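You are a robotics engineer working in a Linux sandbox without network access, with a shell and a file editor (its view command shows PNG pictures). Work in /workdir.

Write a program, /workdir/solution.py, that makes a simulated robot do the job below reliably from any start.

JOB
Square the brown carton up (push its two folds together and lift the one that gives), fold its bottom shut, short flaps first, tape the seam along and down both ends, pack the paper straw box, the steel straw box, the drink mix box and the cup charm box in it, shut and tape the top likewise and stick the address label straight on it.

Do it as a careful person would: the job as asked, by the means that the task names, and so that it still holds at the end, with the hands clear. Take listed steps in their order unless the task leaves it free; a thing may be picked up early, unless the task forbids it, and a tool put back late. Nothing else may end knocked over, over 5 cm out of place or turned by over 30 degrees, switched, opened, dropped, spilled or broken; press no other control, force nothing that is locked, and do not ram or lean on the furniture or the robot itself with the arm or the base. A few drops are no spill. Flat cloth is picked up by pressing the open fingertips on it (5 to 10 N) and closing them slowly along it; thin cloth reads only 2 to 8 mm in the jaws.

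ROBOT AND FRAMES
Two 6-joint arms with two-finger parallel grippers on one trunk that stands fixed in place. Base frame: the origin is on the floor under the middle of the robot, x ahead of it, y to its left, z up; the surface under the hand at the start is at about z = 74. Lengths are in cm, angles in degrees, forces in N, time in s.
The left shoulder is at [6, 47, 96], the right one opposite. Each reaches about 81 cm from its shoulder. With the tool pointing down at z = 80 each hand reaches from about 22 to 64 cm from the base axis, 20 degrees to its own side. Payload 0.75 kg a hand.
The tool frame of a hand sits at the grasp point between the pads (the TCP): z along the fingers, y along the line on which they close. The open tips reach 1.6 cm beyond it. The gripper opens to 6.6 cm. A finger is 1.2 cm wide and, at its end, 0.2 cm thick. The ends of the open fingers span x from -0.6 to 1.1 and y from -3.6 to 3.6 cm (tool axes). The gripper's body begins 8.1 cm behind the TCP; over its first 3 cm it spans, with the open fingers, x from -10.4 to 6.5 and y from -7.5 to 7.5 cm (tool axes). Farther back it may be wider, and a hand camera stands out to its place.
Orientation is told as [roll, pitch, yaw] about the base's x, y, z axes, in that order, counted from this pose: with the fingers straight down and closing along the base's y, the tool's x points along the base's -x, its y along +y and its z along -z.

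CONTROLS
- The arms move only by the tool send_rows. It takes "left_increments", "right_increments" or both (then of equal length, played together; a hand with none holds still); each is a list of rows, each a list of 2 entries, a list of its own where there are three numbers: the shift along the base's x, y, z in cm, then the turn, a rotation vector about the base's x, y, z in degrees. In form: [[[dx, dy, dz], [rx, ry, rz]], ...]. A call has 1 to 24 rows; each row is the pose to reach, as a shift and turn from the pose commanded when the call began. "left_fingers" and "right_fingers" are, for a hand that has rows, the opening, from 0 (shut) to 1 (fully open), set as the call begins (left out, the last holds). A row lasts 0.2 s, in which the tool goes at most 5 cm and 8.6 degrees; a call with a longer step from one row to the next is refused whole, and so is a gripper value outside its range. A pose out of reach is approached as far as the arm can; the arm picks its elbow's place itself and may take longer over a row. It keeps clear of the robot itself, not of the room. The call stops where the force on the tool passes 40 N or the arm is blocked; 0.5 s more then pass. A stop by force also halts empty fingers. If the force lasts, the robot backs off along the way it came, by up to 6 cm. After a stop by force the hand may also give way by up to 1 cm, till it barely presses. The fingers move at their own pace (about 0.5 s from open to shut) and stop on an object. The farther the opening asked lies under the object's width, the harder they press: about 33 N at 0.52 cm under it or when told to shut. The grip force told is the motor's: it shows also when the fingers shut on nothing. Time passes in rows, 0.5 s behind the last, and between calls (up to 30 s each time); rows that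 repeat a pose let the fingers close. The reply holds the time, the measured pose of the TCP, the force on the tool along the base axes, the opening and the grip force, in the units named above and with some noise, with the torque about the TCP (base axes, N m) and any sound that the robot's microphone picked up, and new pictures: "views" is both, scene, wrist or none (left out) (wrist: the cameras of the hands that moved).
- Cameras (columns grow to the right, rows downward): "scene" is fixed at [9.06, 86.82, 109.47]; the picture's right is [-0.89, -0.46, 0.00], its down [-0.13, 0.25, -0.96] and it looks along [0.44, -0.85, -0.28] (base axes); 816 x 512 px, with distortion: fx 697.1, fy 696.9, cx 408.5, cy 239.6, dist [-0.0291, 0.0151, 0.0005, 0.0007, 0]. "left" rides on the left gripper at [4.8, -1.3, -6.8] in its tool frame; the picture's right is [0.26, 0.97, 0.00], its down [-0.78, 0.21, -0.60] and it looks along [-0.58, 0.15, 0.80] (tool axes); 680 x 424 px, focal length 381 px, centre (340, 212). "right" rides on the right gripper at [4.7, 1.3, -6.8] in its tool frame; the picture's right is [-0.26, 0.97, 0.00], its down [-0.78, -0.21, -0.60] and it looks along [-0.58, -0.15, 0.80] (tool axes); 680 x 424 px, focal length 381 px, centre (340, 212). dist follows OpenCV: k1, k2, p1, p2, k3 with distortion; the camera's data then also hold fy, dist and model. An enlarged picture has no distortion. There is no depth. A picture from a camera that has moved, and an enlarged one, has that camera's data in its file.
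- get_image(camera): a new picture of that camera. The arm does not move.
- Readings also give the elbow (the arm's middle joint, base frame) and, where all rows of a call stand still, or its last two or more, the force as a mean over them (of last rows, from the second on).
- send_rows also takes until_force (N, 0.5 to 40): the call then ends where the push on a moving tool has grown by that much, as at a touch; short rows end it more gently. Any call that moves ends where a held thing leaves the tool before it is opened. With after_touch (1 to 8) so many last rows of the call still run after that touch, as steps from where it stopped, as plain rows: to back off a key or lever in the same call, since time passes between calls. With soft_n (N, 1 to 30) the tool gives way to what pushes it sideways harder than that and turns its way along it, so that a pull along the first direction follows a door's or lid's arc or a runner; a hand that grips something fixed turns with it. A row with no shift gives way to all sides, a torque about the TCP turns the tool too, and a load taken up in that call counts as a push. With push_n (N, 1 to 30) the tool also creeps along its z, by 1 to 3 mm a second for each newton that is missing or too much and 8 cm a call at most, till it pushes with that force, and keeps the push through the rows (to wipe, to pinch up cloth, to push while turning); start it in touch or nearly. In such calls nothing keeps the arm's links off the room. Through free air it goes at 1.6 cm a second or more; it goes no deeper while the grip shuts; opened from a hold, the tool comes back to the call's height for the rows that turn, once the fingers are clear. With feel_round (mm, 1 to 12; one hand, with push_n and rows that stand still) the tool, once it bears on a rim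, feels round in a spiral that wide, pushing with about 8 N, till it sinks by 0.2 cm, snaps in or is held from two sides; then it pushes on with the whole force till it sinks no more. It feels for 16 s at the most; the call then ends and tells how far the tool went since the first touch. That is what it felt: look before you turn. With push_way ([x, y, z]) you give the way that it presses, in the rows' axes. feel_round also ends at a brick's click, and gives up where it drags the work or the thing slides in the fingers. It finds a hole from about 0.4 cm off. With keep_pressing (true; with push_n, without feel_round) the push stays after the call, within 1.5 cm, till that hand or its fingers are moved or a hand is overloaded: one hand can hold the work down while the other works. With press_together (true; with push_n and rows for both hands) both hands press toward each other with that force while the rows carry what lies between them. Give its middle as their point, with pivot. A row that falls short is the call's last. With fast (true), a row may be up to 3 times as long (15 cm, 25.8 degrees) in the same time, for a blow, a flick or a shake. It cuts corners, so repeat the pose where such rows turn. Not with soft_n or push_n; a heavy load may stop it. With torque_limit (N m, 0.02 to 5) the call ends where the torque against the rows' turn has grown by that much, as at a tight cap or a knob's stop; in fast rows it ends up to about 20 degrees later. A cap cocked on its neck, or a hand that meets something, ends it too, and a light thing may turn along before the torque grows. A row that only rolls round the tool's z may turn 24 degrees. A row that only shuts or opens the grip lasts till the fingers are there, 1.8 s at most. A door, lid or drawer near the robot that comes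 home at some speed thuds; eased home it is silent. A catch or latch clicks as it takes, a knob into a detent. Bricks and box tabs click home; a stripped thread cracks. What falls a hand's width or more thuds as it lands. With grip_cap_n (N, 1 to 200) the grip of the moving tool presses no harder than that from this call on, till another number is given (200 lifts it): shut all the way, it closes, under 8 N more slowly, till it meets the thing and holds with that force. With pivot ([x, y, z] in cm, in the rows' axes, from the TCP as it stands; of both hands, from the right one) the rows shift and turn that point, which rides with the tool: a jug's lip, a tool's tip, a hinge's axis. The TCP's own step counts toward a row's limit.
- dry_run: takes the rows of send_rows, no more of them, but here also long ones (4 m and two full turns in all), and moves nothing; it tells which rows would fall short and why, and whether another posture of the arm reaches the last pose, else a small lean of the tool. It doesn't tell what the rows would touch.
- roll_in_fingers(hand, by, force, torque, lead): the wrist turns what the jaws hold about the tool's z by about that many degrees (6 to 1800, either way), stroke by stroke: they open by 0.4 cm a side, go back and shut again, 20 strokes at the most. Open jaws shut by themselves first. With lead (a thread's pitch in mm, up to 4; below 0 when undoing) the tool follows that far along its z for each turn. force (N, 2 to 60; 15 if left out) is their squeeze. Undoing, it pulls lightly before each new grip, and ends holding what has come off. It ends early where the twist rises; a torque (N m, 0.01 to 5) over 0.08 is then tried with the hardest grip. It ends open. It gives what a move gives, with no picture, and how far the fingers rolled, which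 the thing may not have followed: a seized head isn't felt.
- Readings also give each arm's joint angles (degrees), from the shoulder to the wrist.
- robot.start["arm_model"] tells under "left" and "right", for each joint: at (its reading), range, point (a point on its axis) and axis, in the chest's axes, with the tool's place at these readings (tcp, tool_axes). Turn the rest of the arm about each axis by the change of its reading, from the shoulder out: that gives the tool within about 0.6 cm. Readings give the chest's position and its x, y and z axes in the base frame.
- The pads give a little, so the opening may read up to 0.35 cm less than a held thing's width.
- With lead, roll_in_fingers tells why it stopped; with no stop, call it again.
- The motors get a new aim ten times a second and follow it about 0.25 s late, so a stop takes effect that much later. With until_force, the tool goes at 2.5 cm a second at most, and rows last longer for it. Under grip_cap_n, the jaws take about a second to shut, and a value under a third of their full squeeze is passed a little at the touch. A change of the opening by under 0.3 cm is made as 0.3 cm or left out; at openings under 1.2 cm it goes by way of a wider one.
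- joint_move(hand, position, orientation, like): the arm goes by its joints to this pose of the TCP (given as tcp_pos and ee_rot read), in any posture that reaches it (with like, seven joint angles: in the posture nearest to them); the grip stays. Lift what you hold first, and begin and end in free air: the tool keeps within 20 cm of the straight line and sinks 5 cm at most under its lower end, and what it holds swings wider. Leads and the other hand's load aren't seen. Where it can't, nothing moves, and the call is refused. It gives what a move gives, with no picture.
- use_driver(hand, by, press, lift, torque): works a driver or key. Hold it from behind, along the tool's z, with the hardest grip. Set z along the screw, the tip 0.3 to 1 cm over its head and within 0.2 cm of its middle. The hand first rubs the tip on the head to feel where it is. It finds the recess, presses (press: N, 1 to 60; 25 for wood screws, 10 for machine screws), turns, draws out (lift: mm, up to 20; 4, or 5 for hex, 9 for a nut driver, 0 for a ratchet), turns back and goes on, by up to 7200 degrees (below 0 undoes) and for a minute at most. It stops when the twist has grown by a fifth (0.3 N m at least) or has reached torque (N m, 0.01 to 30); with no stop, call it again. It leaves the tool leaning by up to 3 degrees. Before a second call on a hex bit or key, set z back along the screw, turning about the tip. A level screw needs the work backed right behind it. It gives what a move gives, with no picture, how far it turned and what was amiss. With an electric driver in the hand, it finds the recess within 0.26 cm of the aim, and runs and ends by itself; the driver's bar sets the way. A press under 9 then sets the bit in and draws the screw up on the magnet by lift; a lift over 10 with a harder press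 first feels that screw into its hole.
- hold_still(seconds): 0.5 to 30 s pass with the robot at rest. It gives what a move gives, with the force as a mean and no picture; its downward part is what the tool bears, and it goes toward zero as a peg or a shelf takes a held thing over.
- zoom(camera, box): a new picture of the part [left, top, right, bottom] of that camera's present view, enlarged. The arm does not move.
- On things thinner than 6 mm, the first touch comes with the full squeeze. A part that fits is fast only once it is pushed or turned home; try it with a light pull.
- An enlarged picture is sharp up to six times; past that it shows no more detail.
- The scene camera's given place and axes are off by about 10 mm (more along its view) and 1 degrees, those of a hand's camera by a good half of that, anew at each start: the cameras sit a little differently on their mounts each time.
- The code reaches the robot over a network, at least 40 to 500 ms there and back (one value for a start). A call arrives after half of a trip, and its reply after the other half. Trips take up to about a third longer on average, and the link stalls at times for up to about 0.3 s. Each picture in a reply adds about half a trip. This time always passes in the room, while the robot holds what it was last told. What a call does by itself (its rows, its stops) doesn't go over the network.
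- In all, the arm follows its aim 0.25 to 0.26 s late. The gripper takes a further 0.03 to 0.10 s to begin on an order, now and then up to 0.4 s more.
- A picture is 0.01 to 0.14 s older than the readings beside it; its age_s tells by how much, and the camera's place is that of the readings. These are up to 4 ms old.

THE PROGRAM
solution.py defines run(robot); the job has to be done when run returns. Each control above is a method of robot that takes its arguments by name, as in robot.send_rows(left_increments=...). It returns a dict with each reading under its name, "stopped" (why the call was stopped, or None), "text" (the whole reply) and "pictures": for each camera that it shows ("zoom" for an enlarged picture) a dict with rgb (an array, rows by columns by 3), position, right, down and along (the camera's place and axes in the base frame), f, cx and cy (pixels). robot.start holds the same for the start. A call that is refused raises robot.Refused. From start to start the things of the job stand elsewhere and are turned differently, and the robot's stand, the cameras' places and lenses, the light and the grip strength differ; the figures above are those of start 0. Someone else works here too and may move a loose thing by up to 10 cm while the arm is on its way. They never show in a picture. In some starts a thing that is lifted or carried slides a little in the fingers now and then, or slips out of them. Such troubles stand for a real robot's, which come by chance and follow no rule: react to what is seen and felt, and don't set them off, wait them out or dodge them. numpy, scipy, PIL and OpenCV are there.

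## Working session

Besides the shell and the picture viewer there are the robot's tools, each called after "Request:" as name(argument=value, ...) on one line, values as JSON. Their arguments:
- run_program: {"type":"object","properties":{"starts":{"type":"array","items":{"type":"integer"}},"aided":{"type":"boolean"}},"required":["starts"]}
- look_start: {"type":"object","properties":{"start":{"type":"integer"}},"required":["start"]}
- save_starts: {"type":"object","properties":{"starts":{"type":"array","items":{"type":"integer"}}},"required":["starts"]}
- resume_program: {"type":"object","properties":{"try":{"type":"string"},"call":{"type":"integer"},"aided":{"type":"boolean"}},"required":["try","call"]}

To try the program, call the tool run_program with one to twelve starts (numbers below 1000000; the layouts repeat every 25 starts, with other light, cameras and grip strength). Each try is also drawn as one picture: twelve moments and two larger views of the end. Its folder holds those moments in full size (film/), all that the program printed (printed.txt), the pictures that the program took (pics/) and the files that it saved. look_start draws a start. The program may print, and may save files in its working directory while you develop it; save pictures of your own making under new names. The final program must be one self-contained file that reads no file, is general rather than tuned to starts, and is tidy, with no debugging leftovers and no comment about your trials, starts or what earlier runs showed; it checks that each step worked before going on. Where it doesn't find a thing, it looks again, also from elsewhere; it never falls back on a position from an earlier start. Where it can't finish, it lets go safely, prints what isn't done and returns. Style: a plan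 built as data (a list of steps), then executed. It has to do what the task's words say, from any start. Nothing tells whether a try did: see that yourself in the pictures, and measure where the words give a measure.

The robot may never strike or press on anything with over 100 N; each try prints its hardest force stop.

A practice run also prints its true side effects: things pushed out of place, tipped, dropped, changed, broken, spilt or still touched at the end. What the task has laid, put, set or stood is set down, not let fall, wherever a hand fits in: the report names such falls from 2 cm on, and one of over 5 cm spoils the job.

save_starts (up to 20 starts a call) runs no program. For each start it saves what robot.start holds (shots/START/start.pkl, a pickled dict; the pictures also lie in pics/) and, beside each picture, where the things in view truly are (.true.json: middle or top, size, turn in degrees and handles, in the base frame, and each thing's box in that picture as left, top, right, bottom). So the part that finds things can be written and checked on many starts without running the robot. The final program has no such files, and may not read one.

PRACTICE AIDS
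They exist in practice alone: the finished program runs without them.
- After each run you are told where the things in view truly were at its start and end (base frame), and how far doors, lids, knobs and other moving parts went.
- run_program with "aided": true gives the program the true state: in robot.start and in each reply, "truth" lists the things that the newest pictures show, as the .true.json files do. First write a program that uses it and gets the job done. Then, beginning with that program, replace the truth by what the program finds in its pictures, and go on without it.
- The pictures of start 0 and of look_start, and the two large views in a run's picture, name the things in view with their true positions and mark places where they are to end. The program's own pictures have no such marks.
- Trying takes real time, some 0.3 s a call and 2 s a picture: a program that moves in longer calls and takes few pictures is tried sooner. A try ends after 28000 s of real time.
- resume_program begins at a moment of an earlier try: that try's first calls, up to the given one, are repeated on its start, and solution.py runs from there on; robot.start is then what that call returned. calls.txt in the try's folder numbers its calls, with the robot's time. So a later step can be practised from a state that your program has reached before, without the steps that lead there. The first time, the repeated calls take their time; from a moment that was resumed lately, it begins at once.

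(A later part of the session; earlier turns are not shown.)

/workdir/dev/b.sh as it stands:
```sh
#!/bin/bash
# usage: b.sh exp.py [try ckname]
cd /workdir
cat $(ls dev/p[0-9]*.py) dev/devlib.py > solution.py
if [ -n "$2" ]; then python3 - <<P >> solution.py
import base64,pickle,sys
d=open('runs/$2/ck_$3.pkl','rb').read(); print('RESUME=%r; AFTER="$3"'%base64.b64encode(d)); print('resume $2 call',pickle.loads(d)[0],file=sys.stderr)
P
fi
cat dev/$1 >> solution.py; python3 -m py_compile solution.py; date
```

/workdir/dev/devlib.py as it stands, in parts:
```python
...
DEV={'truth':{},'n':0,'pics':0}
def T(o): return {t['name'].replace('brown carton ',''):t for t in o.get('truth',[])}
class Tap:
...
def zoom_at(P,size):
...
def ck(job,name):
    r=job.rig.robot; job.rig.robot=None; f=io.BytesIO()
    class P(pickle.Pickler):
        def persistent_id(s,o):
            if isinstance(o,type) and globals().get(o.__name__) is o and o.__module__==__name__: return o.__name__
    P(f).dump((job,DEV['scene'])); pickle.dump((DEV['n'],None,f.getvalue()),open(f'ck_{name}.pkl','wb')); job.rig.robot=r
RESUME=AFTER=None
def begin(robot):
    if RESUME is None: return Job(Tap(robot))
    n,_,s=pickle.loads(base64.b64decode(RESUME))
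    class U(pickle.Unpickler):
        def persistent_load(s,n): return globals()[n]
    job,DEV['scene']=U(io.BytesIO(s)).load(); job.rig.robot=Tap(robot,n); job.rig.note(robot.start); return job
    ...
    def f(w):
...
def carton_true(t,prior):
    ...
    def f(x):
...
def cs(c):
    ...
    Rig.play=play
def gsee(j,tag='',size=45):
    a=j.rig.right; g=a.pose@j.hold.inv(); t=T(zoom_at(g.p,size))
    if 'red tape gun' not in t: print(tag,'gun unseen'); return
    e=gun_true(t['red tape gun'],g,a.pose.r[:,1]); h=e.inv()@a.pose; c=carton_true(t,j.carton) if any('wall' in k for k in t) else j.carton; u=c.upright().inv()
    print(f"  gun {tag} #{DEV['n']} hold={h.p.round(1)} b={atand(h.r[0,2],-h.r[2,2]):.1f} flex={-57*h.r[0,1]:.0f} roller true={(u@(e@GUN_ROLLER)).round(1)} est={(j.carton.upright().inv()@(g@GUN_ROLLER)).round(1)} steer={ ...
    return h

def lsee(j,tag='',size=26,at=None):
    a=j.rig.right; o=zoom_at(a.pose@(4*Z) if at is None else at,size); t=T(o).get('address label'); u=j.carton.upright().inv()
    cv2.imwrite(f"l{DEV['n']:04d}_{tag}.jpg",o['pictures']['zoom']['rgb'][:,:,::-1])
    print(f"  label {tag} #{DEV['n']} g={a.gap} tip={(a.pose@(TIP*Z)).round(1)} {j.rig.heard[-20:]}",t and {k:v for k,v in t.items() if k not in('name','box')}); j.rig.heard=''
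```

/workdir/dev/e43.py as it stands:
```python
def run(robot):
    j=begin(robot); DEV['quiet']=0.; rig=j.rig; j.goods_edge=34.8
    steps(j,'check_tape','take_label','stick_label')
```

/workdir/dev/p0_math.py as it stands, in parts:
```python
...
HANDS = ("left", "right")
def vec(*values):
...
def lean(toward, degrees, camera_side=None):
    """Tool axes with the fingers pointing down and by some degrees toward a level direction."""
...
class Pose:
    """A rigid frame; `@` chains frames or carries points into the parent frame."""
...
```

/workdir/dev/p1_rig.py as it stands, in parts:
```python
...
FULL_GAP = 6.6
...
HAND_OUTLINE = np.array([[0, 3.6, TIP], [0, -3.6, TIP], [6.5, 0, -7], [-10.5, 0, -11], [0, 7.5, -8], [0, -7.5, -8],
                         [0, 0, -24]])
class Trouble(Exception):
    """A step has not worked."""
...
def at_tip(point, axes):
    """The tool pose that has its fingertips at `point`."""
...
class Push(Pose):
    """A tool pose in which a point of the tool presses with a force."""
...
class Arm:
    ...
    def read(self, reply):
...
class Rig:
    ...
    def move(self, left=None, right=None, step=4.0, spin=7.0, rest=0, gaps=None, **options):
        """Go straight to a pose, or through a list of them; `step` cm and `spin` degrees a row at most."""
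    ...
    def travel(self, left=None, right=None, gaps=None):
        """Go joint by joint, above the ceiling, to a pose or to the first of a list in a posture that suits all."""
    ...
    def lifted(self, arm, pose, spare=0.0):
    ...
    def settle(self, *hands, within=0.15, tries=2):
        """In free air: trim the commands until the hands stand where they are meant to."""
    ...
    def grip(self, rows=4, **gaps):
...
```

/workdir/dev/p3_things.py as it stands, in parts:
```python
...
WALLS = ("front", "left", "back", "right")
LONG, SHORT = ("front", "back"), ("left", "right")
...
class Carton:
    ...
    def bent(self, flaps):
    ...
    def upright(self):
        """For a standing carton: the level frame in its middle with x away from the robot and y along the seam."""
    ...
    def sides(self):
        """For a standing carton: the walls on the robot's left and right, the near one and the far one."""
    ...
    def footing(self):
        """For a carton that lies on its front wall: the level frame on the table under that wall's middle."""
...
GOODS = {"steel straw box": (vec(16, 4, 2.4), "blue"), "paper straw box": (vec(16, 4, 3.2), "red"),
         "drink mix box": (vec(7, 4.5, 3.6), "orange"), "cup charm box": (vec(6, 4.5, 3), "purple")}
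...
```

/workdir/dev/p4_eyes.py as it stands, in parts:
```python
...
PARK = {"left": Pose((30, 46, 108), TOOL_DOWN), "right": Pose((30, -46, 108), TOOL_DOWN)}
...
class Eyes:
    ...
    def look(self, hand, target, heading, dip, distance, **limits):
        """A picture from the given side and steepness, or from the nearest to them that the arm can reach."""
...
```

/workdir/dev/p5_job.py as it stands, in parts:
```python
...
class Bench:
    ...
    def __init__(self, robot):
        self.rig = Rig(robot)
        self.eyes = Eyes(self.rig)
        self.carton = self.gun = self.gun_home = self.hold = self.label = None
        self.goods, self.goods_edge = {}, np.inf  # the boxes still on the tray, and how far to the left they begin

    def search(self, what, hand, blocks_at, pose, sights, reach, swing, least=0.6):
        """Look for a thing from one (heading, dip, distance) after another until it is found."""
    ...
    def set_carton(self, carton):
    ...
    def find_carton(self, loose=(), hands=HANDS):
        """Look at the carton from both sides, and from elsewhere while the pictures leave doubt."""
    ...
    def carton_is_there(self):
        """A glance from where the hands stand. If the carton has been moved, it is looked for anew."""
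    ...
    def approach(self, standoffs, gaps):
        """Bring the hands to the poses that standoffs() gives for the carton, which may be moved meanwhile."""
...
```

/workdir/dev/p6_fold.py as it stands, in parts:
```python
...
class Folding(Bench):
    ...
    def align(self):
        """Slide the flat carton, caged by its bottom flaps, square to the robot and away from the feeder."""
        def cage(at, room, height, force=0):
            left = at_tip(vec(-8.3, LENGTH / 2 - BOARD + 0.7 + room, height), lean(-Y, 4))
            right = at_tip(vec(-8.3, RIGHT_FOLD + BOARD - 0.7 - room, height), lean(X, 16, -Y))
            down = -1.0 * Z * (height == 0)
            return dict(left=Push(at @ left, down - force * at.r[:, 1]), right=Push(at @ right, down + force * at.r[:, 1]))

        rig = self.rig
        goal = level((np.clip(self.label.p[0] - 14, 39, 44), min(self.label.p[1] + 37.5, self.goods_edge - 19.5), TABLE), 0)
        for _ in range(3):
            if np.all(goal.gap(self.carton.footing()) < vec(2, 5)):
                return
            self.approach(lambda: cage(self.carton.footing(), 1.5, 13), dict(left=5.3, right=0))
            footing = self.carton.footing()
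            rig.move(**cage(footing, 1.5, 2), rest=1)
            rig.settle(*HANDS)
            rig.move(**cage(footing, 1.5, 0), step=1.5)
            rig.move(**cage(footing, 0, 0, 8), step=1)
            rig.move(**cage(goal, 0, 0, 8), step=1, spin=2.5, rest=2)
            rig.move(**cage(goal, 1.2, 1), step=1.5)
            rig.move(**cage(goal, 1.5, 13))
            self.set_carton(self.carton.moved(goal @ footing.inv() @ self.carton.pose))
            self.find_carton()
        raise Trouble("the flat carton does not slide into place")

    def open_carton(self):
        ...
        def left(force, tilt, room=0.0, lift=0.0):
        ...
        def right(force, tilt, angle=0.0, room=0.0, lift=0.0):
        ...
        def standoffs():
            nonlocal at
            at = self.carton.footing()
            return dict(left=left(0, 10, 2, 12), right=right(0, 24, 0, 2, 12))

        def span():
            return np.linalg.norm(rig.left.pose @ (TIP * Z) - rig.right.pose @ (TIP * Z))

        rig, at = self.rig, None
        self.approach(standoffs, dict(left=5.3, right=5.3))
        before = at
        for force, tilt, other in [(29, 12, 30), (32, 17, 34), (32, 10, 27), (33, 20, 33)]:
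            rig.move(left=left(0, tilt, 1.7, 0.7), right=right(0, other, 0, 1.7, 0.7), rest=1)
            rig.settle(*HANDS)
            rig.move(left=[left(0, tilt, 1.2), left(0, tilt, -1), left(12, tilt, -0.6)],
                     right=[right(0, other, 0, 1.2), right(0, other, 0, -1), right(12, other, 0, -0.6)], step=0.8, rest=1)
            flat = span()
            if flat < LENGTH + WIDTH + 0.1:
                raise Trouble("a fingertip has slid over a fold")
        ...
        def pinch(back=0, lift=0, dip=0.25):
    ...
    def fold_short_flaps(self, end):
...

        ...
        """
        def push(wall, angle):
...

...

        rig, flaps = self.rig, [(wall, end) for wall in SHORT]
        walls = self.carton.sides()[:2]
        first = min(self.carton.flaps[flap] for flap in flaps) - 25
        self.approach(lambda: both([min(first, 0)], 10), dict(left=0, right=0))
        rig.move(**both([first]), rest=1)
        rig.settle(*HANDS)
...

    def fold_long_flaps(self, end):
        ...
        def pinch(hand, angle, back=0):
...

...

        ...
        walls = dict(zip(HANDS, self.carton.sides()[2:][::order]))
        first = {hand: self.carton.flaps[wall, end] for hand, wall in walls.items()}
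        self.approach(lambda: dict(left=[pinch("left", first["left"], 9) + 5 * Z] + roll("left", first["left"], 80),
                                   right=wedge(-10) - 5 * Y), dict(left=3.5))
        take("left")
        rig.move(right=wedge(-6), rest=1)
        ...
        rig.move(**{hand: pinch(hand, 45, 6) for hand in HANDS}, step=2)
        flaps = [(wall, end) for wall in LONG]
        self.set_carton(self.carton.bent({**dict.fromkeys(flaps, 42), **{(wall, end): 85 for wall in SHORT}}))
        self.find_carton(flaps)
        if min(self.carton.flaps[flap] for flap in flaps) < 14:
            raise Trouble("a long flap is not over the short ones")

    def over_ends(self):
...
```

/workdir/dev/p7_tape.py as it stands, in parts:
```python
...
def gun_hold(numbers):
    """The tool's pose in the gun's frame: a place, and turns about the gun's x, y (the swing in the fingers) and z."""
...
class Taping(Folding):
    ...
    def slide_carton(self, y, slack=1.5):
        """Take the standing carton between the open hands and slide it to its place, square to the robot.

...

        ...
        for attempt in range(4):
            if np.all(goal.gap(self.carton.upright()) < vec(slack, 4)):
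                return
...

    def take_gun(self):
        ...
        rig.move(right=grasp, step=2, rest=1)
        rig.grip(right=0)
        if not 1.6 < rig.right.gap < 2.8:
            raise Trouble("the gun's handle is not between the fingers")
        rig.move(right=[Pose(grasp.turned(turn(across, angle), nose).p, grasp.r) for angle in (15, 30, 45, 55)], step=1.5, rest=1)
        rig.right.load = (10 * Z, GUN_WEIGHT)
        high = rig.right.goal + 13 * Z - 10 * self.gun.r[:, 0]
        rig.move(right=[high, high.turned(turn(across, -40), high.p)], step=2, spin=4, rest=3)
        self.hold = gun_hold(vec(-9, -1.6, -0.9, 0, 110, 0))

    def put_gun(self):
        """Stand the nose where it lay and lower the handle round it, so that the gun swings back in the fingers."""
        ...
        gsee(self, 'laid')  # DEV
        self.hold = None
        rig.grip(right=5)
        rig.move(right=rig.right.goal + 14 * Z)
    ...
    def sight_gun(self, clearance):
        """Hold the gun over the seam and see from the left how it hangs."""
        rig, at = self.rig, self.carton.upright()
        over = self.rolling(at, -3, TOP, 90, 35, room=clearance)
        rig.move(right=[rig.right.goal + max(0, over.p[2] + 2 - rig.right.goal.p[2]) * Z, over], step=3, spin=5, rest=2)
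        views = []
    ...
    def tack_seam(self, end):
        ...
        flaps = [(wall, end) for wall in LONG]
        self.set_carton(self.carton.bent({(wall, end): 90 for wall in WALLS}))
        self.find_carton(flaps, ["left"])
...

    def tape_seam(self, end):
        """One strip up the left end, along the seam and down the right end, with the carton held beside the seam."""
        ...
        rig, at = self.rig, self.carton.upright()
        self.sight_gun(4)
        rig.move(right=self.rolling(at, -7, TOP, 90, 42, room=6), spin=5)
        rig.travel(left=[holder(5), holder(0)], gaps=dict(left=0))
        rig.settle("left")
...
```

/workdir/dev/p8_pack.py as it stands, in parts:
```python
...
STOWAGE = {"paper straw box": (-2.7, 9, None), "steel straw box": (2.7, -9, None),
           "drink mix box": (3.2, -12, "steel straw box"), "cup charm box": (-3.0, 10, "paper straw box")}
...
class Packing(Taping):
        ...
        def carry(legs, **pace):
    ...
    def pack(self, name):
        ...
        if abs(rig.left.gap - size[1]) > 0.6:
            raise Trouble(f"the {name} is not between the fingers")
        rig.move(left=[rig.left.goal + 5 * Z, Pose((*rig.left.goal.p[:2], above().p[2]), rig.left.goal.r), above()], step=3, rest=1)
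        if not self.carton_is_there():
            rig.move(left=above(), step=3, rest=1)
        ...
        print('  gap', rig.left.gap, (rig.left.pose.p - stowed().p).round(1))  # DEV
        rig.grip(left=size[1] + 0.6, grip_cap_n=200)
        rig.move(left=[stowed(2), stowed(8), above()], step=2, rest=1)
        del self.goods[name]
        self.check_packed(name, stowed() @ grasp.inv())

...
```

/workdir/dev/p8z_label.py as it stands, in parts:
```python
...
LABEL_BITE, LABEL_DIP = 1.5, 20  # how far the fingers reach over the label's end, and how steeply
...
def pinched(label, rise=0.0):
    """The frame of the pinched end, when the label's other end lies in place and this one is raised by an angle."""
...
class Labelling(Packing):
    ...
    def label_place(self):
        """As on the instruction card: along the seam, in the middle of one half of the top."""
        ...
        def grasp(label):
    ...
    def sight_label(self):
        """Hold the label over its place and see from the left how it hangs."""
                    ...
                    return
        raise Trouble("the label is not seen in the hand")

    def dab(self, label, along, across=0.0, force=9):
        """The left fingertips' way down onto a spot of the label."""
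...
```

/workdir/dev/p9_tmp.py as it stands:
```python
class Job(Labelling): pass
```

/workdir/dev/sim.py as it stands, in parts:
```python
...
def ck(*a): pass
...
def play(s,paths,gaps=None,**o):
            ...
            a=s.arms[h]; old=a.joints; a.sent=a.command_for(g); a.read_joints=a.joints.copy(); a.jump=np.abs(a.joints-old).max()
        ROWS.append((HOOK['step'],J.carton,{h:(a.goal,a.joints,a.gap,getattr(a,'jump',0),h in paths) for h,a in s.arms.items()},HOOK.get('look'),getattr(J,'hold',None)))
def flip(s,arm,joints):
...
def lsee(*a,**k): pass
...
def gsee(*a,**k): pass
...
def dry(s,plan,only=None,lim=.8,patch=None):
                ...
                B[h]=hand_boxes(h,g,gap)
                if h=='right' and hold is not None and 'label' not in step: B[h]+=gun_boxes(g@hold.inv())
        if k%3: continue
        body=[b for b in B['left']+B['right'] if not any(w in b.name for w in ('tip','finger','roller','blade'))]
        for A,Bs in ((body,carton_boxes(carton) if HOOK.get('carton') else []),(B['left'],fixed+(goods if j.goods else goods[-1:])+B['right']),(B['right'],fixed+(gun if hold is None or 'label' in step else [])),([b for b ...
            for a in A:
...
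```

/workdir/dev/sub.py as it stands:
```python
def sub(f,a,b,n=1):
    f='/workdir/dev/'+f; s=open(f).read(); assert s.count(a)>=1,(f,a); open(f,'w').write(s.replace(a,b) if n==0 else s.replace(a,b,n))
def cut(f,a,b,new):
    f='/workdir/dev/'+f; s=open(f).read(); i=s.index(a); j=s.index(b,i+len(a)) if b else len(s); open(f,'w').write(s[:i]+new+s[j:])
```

View /workdir/m.png

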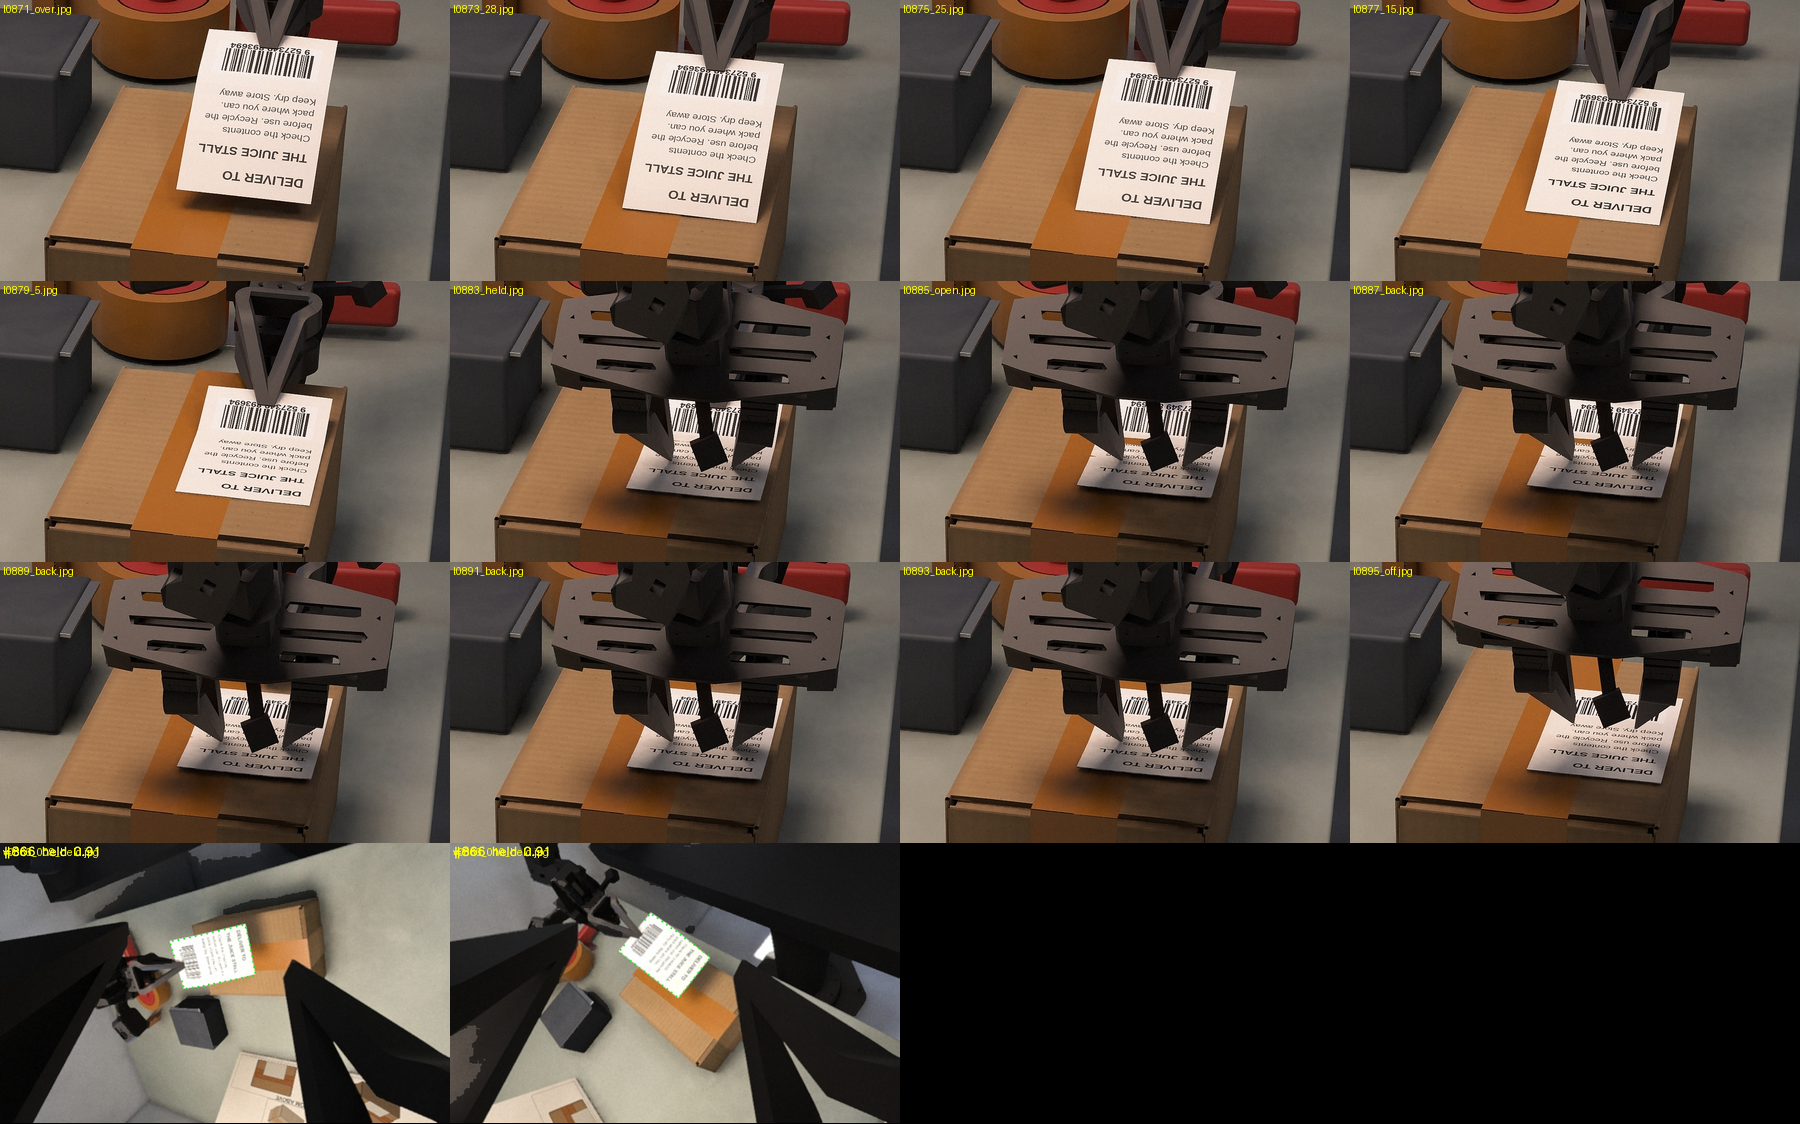

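```bash
cd /workdir && python3 - <<'E'
exec(open('/workdir/dev/sub.py').read())
cut('p8z_label.py','    def dab(',None,'''    def dab(self, along):
        """The left fingertips' way down onto the label at a place along it, and off again."""
        tips = self.label_place() @ at_tip(vec(along, 0, 0.2), lean(-X, 35))
        return [tips + 1.5 * Z, tips, *[Push(tips, -10 * Z)] * 3, tips, tips + 1.5 * Z]

    def stick_label(self):
        """Set the free end down, lay the label back from there, and hold it down while the fingers slide off its glue."""
        rig = self.rig
        self.carton_is_there()
        label, hanging = self.label_place(), LABEL_DIP + 0.87 * self.droop
        rig.move(right=[pinched(label, hanging) @ self.hold + lift * Z for lift in (4, 1.5)], step=1.5, rest=2)
        rig.settle("right")
        rig.move(right=[pinched(label, rise) @ self.hold for rise in np.linspace(hanging, 5, 4)], step=0.5, rest=1)
        rig.travel(left=self.dab(4.2)[0] + 5 * Z, gaps=dict(left=3.5))
        rig.move(left=self.dab(4.2)[0], rest=1)
        rig.settle("left")
        rig.move(left=self.dab(4.2) + self.dab(1.4)[:4], step=1, rest=1)
        self.held = None
        rig.move(right=rig.right.goal + 0.4 * Z, gaps=dict(right=1.2), rest=3)
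        rig.move(right=rig.right.goal - 4 * label.r[:, 0], step=0.4)
        rig.move(right=rig.right.goal + label.r @ vec(-8, 0, 10), step=2)
        rig.move(left=self.dab(1.4)[-2:], step=1)
        rig.travel(right=PARK["right"])
        lsee(self, 'off', at=label.p)  # DEV

    def press_label(self):
        """Press it down all over, from the middle toward each end, in three widths of the hand."""
        rig = self.rig
        rig.travel(left=self.dab(0)[0] + 3 * Z)
        for gap in (0, 3, 5.8):
            rig.move(left=self.dab(0.8)[0], gaps=dict(left=gap), rest=3)
            rig.move(left=[goal for along in (0.8, -0.8, -2.2, -3.6, -5, 2.2, 3.6, 5) for goal in self.dab(along)], step=1.2)
        rig.move(left=rig.left.goal + 8 * Z)
        lsee(self, 'pressed', at=self.label_place().p)  # DEV

    def check_label(self):
        self.find_carton()
        wanted = self.label_place()
        found = self.search("label", "left", label_blocks, wanted, [(-90, 75, 32), (-60, 55, 34), (-110, 55, 34)], 4, 12)
        if np.any(wanted.gap(found) > vec(2, 5)):
            raise Trouble("the label is not straight in its place")
''')
sub('p8z_label.py','''        rig = self.rig
        self.slide_carton(max(self.label''','''        rig = self.rig
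        if self.held == "label":
            return
        self.slide_carton(max(self.label''')
sub('p8z_label.py','''        rig.grip(right=0)
        rig.move(right=[grasp(label) + label.r @ vec(*way) for way in ((-1.5, 0, 1.8), (-2.5, 0, 7), (-3, 0, 13))], step=0.9)
        self.sight_label()
''','''        rig.grip(right=0)
        self.held = "label"
        rig.move(right=[grasp(label) + label.r @ vec(*way) for way in ((-1.5, 0, 1.8), (-2.5, 0, 7), (-3, 0, 13))], step=0.9)
''')
sub('p8z_label.py','''        raise Trouble("the label is not seen in the hand")''','''        self.held = None
        raise Trouble("the label is not seen in the hand")''')
sub('p5_job.py','''        self.carton = self.gun = self.gun_home = self.hold = self.label = None
''','''        self.carton = self.gun = self.gun_home = self.label = None
        self.held = None  # the name of what is being carried
        self.hold, self.droop = None, 0.0  # how the gun or the label hangs in the right hand
''')
# idempotent steps
sub('p6_fold.py','''            if np.all(goal.gap(self.carton.footing()) < vec(2, 5)):''','''            if self.carton.opening > 18 or np.all(goal.gap(self.carton.footing()) < vec(2, 5)):''')
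sub('p6_fold.py','''        rig, at = self.rig, None
''','''        rig, at = self.rig, None
        if self.carton.opening > 18:
            return
''')
sub('p6_fold.py','''        rig = self.rig
        self.approach(lambda: dict(left=self.carton.footing() @ pin''','''        rig = self.rig
        if self.carton.opening > 78:
            return
        self.approach(lambda: dict(left=self.carton.footing() @ pin''')
sub('p6_fold.py','''        rig = self.rig
        self.approach(lambda: dict(left=pinch(5, 10))''','''        rig = self.rig
        if self.carton.pose.r[2, 2] < -0.9:
            return
        self.approach(lambda: dict(left=pinch(5, 10))''')
sub('p6_fold.py','''        walls = self.carton.sides()[:2]
''','''        walls = self.carton.sides()[:2]
        if min(self.carton.flaps[flap] for flap in flaps) > 68:
            return
''')
sub('p6_fold.py','''        first = {hand: self.carton.flaps[wall, end] for hand, wall in walls.items()}
''','''        first = {hand: self.carton.flaps[wall, end] for hand, wall in walls.items()}
        if min(first.values()) > 14:
            return
''')
sub('p7_tape.py','''            raise Trouble("the gun's handle is not between the fingers")
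''','''            raise Trouble("the gun's handle is not between the fingers")
        self.held, self.hold = "gun", gun_hold(vec(-9, -1.6, -0.9, 0, 110, 0))
''')
sub('p7_tape.py','''        self.hold = gun_hold(vec(-9, -1.6, -0.9, 0, 110, 0))

''','''
''')
sub('p7_tape.py','''        self.hold = None
        rig.grip(right=5)''','''        self.held = None
        rig.grip(right=5)''')
sub('p7_tape.py','''        rig, at = self.rig, self.carton.upright()
        over = self.rolling''','''        rig, before = self.rig, self.carton.pose
        self.eyes.look("left", before.p, -55, 52, 48)
        if not self.carton_is_there() and np.any(before.gap(self.carton.pose) > vec(2, 6)):
            raise Trouble("the carton has left the place for taping")
        at = self.carton.upright()
        over = self.rolling''')
sub('p7_tape.py','''        rig, at = self.rig, self.carton.upright()
        self.sight_gun(8)
''','''        flaps = [(wall, end) for wall in LONG]
        if min(self.carton.flaps[flap] for flap in flaps) > 78:
            return
        self.sight_gun(8)
        rig, at = self.rig, self.carton.upright()
''')
sub('p7_tape.py','''        flaps = [(wall, end) for wall in LONG]
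        self.set_carton(self.carton.bent({(wall, end): 90''','''        self.set_carton(self.carton.bent({(wall, end): 90''')
sub('p7_tape.py','''        rig, at = self.rig, self.carton.upright()
        self.sight_gun(4)
''','''        self.sight_gun(4)
        rig, at = self.rig, self.carton.upright()
''')
sub('p7_tape.py','def tape_seam(self, end)','def tape_seam(self)')
sub('p8_pack.py','''        rig = self.rig
        self.slide_carton(max(self.carton.pose.p[1], self.gun''','''        rig = self.rig
        if self.carton.pose.r[2, 2] > 0.9:
            return
        self.slide_carton(max(self.carton.pose.p[1], self.gun''')
sub('p8_pack.py','''            raise Trouble(f"the {name} is not between the fingers")
''','''            raise Trouble(f"the {name} is not between the fingers")
        self.held = name
''')
sub('p8_pack.py','''        del self.goods[name]
''','')
sub('p8_pack.py','''        rig.grip(left=size[1] + 0.6, grip_cap_n=200)
''','''        self.held = None
        rig.grip(left=size[1] + 0.6, grip_cap_n=200)
''')
sub('p5_job.py','# the boxes still on the tray, and how far to the left they begin','# where the boxes were last seen, and how far to the left they begin')
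open('dev/p9_tmp.py','w').write('''

# ---------------------------------------------------------------- the plan

def shutting(end, y):
    return [(f"fold the {end} shut", [("slide_carton", y, 6), ("fold_short_flaps", end), ("fold_long_flaps", end), ("crease_long_flaps", end)]),
            (f"tape the {end}", [("slide_carton", -18), ("take_gun",), ("tack_seam", end), ("tape_seam",), ("put_gun",), ("check_tape",)])]


# Stages and their steps. A stage that goes wrong is begun anew; its steps pass over what they find done.
PLAN = [
    ("find the things", [("calibrate",), ("survey",)]),
    ("square the carton up", [("align",), ("open_carton",), ("square_carton",)]),
    ("stand it bottom up", [("stand_carton",)]),
    *shutting("bottom", -5),
    ("turn it over", [("turn_over",)]),
    ("spread its top flaps", [("splay_flaps",)]),
    *[(f"pack the {name}", [("pack", name)]) for name in STOWAGE],
    *shutting("top", -2),
    ("stick the label on", [("take_label",), ("sight_label",), ("stick_label",)]),
    ("press the label down", [("press_label",), ("check_label",)]),
]
ATTEMPTS = 3


class Job(Labelling):
    """Carries the plan out."""

    def withdraw(self):
        """Let go of the card, back the hands out of the work and lay down what they carry."""
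        rig = self.rig
        if self.held == "gun" and rig.right.gap < 1 or self.held in GOODS and rig.left.gap < 3:
            self.held = rig.right.load = None
        busy = "left" if self.held in GOODS else self.held and "right"
        for hand, arm in rig.arms.items():
            pose = Pose(arm.goal.p, arm.goal.r)
            if hand != busy and (pose @ HAND_OUTLINE)[:, 2].min() < rig.ceiling:
                rig.move(**{hand: pose}, gaps={hand: min(arm.gap + 1.5, FULL_GAP)}, rest=2, grip_cap_n=200)
                pose = pose @ Pose(-5 * Z)
            rig.move(**{hand: [pose, rig.lifted(arm, pose)]}, step=2)
        if self.held == "gun":
            rig.travel(left=PARK["left"])
            self.put_gun()

    def review(self):
        """See how the carton is now."""
        if self.carton:
            standing = abs(self.carton.pose.r[2, 2]) > 0.9
            upper = "top" if self.carton.pose.r[2, 2] > 0 else "bottom"
            self.find_carton([(wall, upper) for wall in WALLS if standing], ["left"] if self.held else HANDS)

    def do_stage(self, steps):
        for attempt in range(ATTEMPTS):
            try:
                if attempt:
                    self.withdraw()
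                    self.review()
                for name, *arguments in steps:
                    if dev_step(self, name, arguments): continue  # DEV
                    getattr(self, name)(*arguments)
                return True
            except (Trouble, self.rig.robot.Refused) as trouble:
                print(f"  {trouble}")
                dev_trouble(self, trouble)  # DEV
        return False

    def finish(self):
        try:
            self.withdraw()
            self.rig.travel(**PARK)
        except (Trouble, self.rig.robot.Refused) as trouble:
            print(f"The hands are not parked: {trouble}.")


def run(robot):
    job, undone = Job(robot), [name for name, _ in PLAN]
    job = begin(robot)  # DEV
    for name, steps in PLAN:
        if dev_stage(name): undone.remove(name); continue  # DEV
        print(name)
        if not job.do_stage(steps):
            break
        undone.remove(name)
    job.finish()
    print("Not done: " + "; ".join(undone) + "." if undone else "The job is done.")
''')
s=open('dev/devlib.py').read()
s=s.replace("def gsee(j,tag='',size=45):\n","def gsee(j,tag='',size=45):\n    if not DEV.get('gsee'): return\n")
s=s.replace("def lsee(j,tag='',size=26,at=None):\n","def lsee(j,tag='',size=26,at=None):\n    if not DEV.get('lsee',1): return\n")
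s=s.replace("pickle.dump((DEV['n'],None,f.getvalue())","pickle.dump((DEV['n'],DEV.get('stage'),f.getvalue())")
s=s.replace("n,_,s=pickle.loads","n,DEV['skip_to'],s=pickle.loads")
s+='''
def dev_stage(name):
    DEV['stage']=name
    if DEV.get('skip_to') and DEV['skip_to']!=name: return True
    if DEV.get('stop_at') and name.startswith(DEV['stop_at']): DEV['stopped']=True
    return DEV.get('stopped')
def dev_step(j,name,args):
    if DEV.get('skip_to'):
        if AFTER.split('_',1)[1]!=name: return True
        DEV['skip_to']=None
    ck(j,f"{DEV['n']:04d}_{name}"); print('==',name,*args,f"#{DEV['n']} cpu={time.process_time():.0f}")
    if DEV.get('hook'): DEV['hook'](j,name,args)
def dev_trouble(j,e):
    print('TROUBLE',f"#{DEV['n']}",e)
    if j.carton:
        o=zoom_at(j.carton.pose.p,70); cv2.imwrite(f"x{DEV['n']:04d}_trouble.jpg",o['pictures']['zoom']['rgb'][:,:,::-1])
        if any('wall' in k for k in T(o)): print('  true',cs(carton_true(T(o),j.carton)))
'''
open('dev/devlib.py','w').write(s)
open('dev/all.py','w').write("DEV['quiet']=0.\n")
E
dev/b.sh all.py; sed -i "s/if h=='right' and hold is not None and 'label' not in step:/if h=='right' and hold=='gun':/; s/gun_boxes(g@hold.inv())/gun_boxes(g@gun_hold(vec(-9.2,-1.6,-.9,0,HOOK.get('beta',112),0)).inv())/; s/(gun if hold is None or 'label' in step else \[\])/(gun if hold!='gun' else [])/; s/getattr(J,'hold',None)/J.held/" dev/sim.py; NC=1 python3 dev/s2.py 112 "['shut','take_label','sight_label','stick_label','press_label']" 0 12 2>&1 | tail
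```

```text
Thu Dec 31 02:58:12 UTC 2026
0 rows 657 flips ['take_label:r', 'stick_label:r'] 
    take_label: r.finger/label:-0.4@147 r.tip/label:-0.0@147 r.tip/feeder:0.8@147
12 rows 652 flips ['take_label:r', 'stick_label:r'] 
    take_label: r.finger/label:-0.4@138 r.tip/label:-0.0@138 r.tip/feeder:0.8@138 
    press_label: l.reach:0.4@57
```

```bash
cd /workdir && python3 - <<'E'
exec(open('/workdir/dev/sub.py').read())
sub('p9_tmp.py','''    job = begin(robot)  # DEV
''','')
sub('p7_tape.py','< vec(slack, 4))','< vec(slack, 1 + 2 * slack))')
sub('b.sh','cat $(ls dev/p[0-9]*.py) dev/devlib.py > solution.py',"cat $(ls dev/p[0-9]*.py) dev/devlib.py | sed 's/undone = Job(robot)/undone = begin(robot)/' > solution.py")
E
mv dev/p9_tmp.py dev/p9_plan.py; dev/b.sh all.py; grep -n "begin(robot)" solution.py
```

```text
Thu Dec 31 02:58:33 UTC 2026
1799:    job, undone = begin(robot), [name for name, _ in PLAN]
1840:def begin(robot):
```

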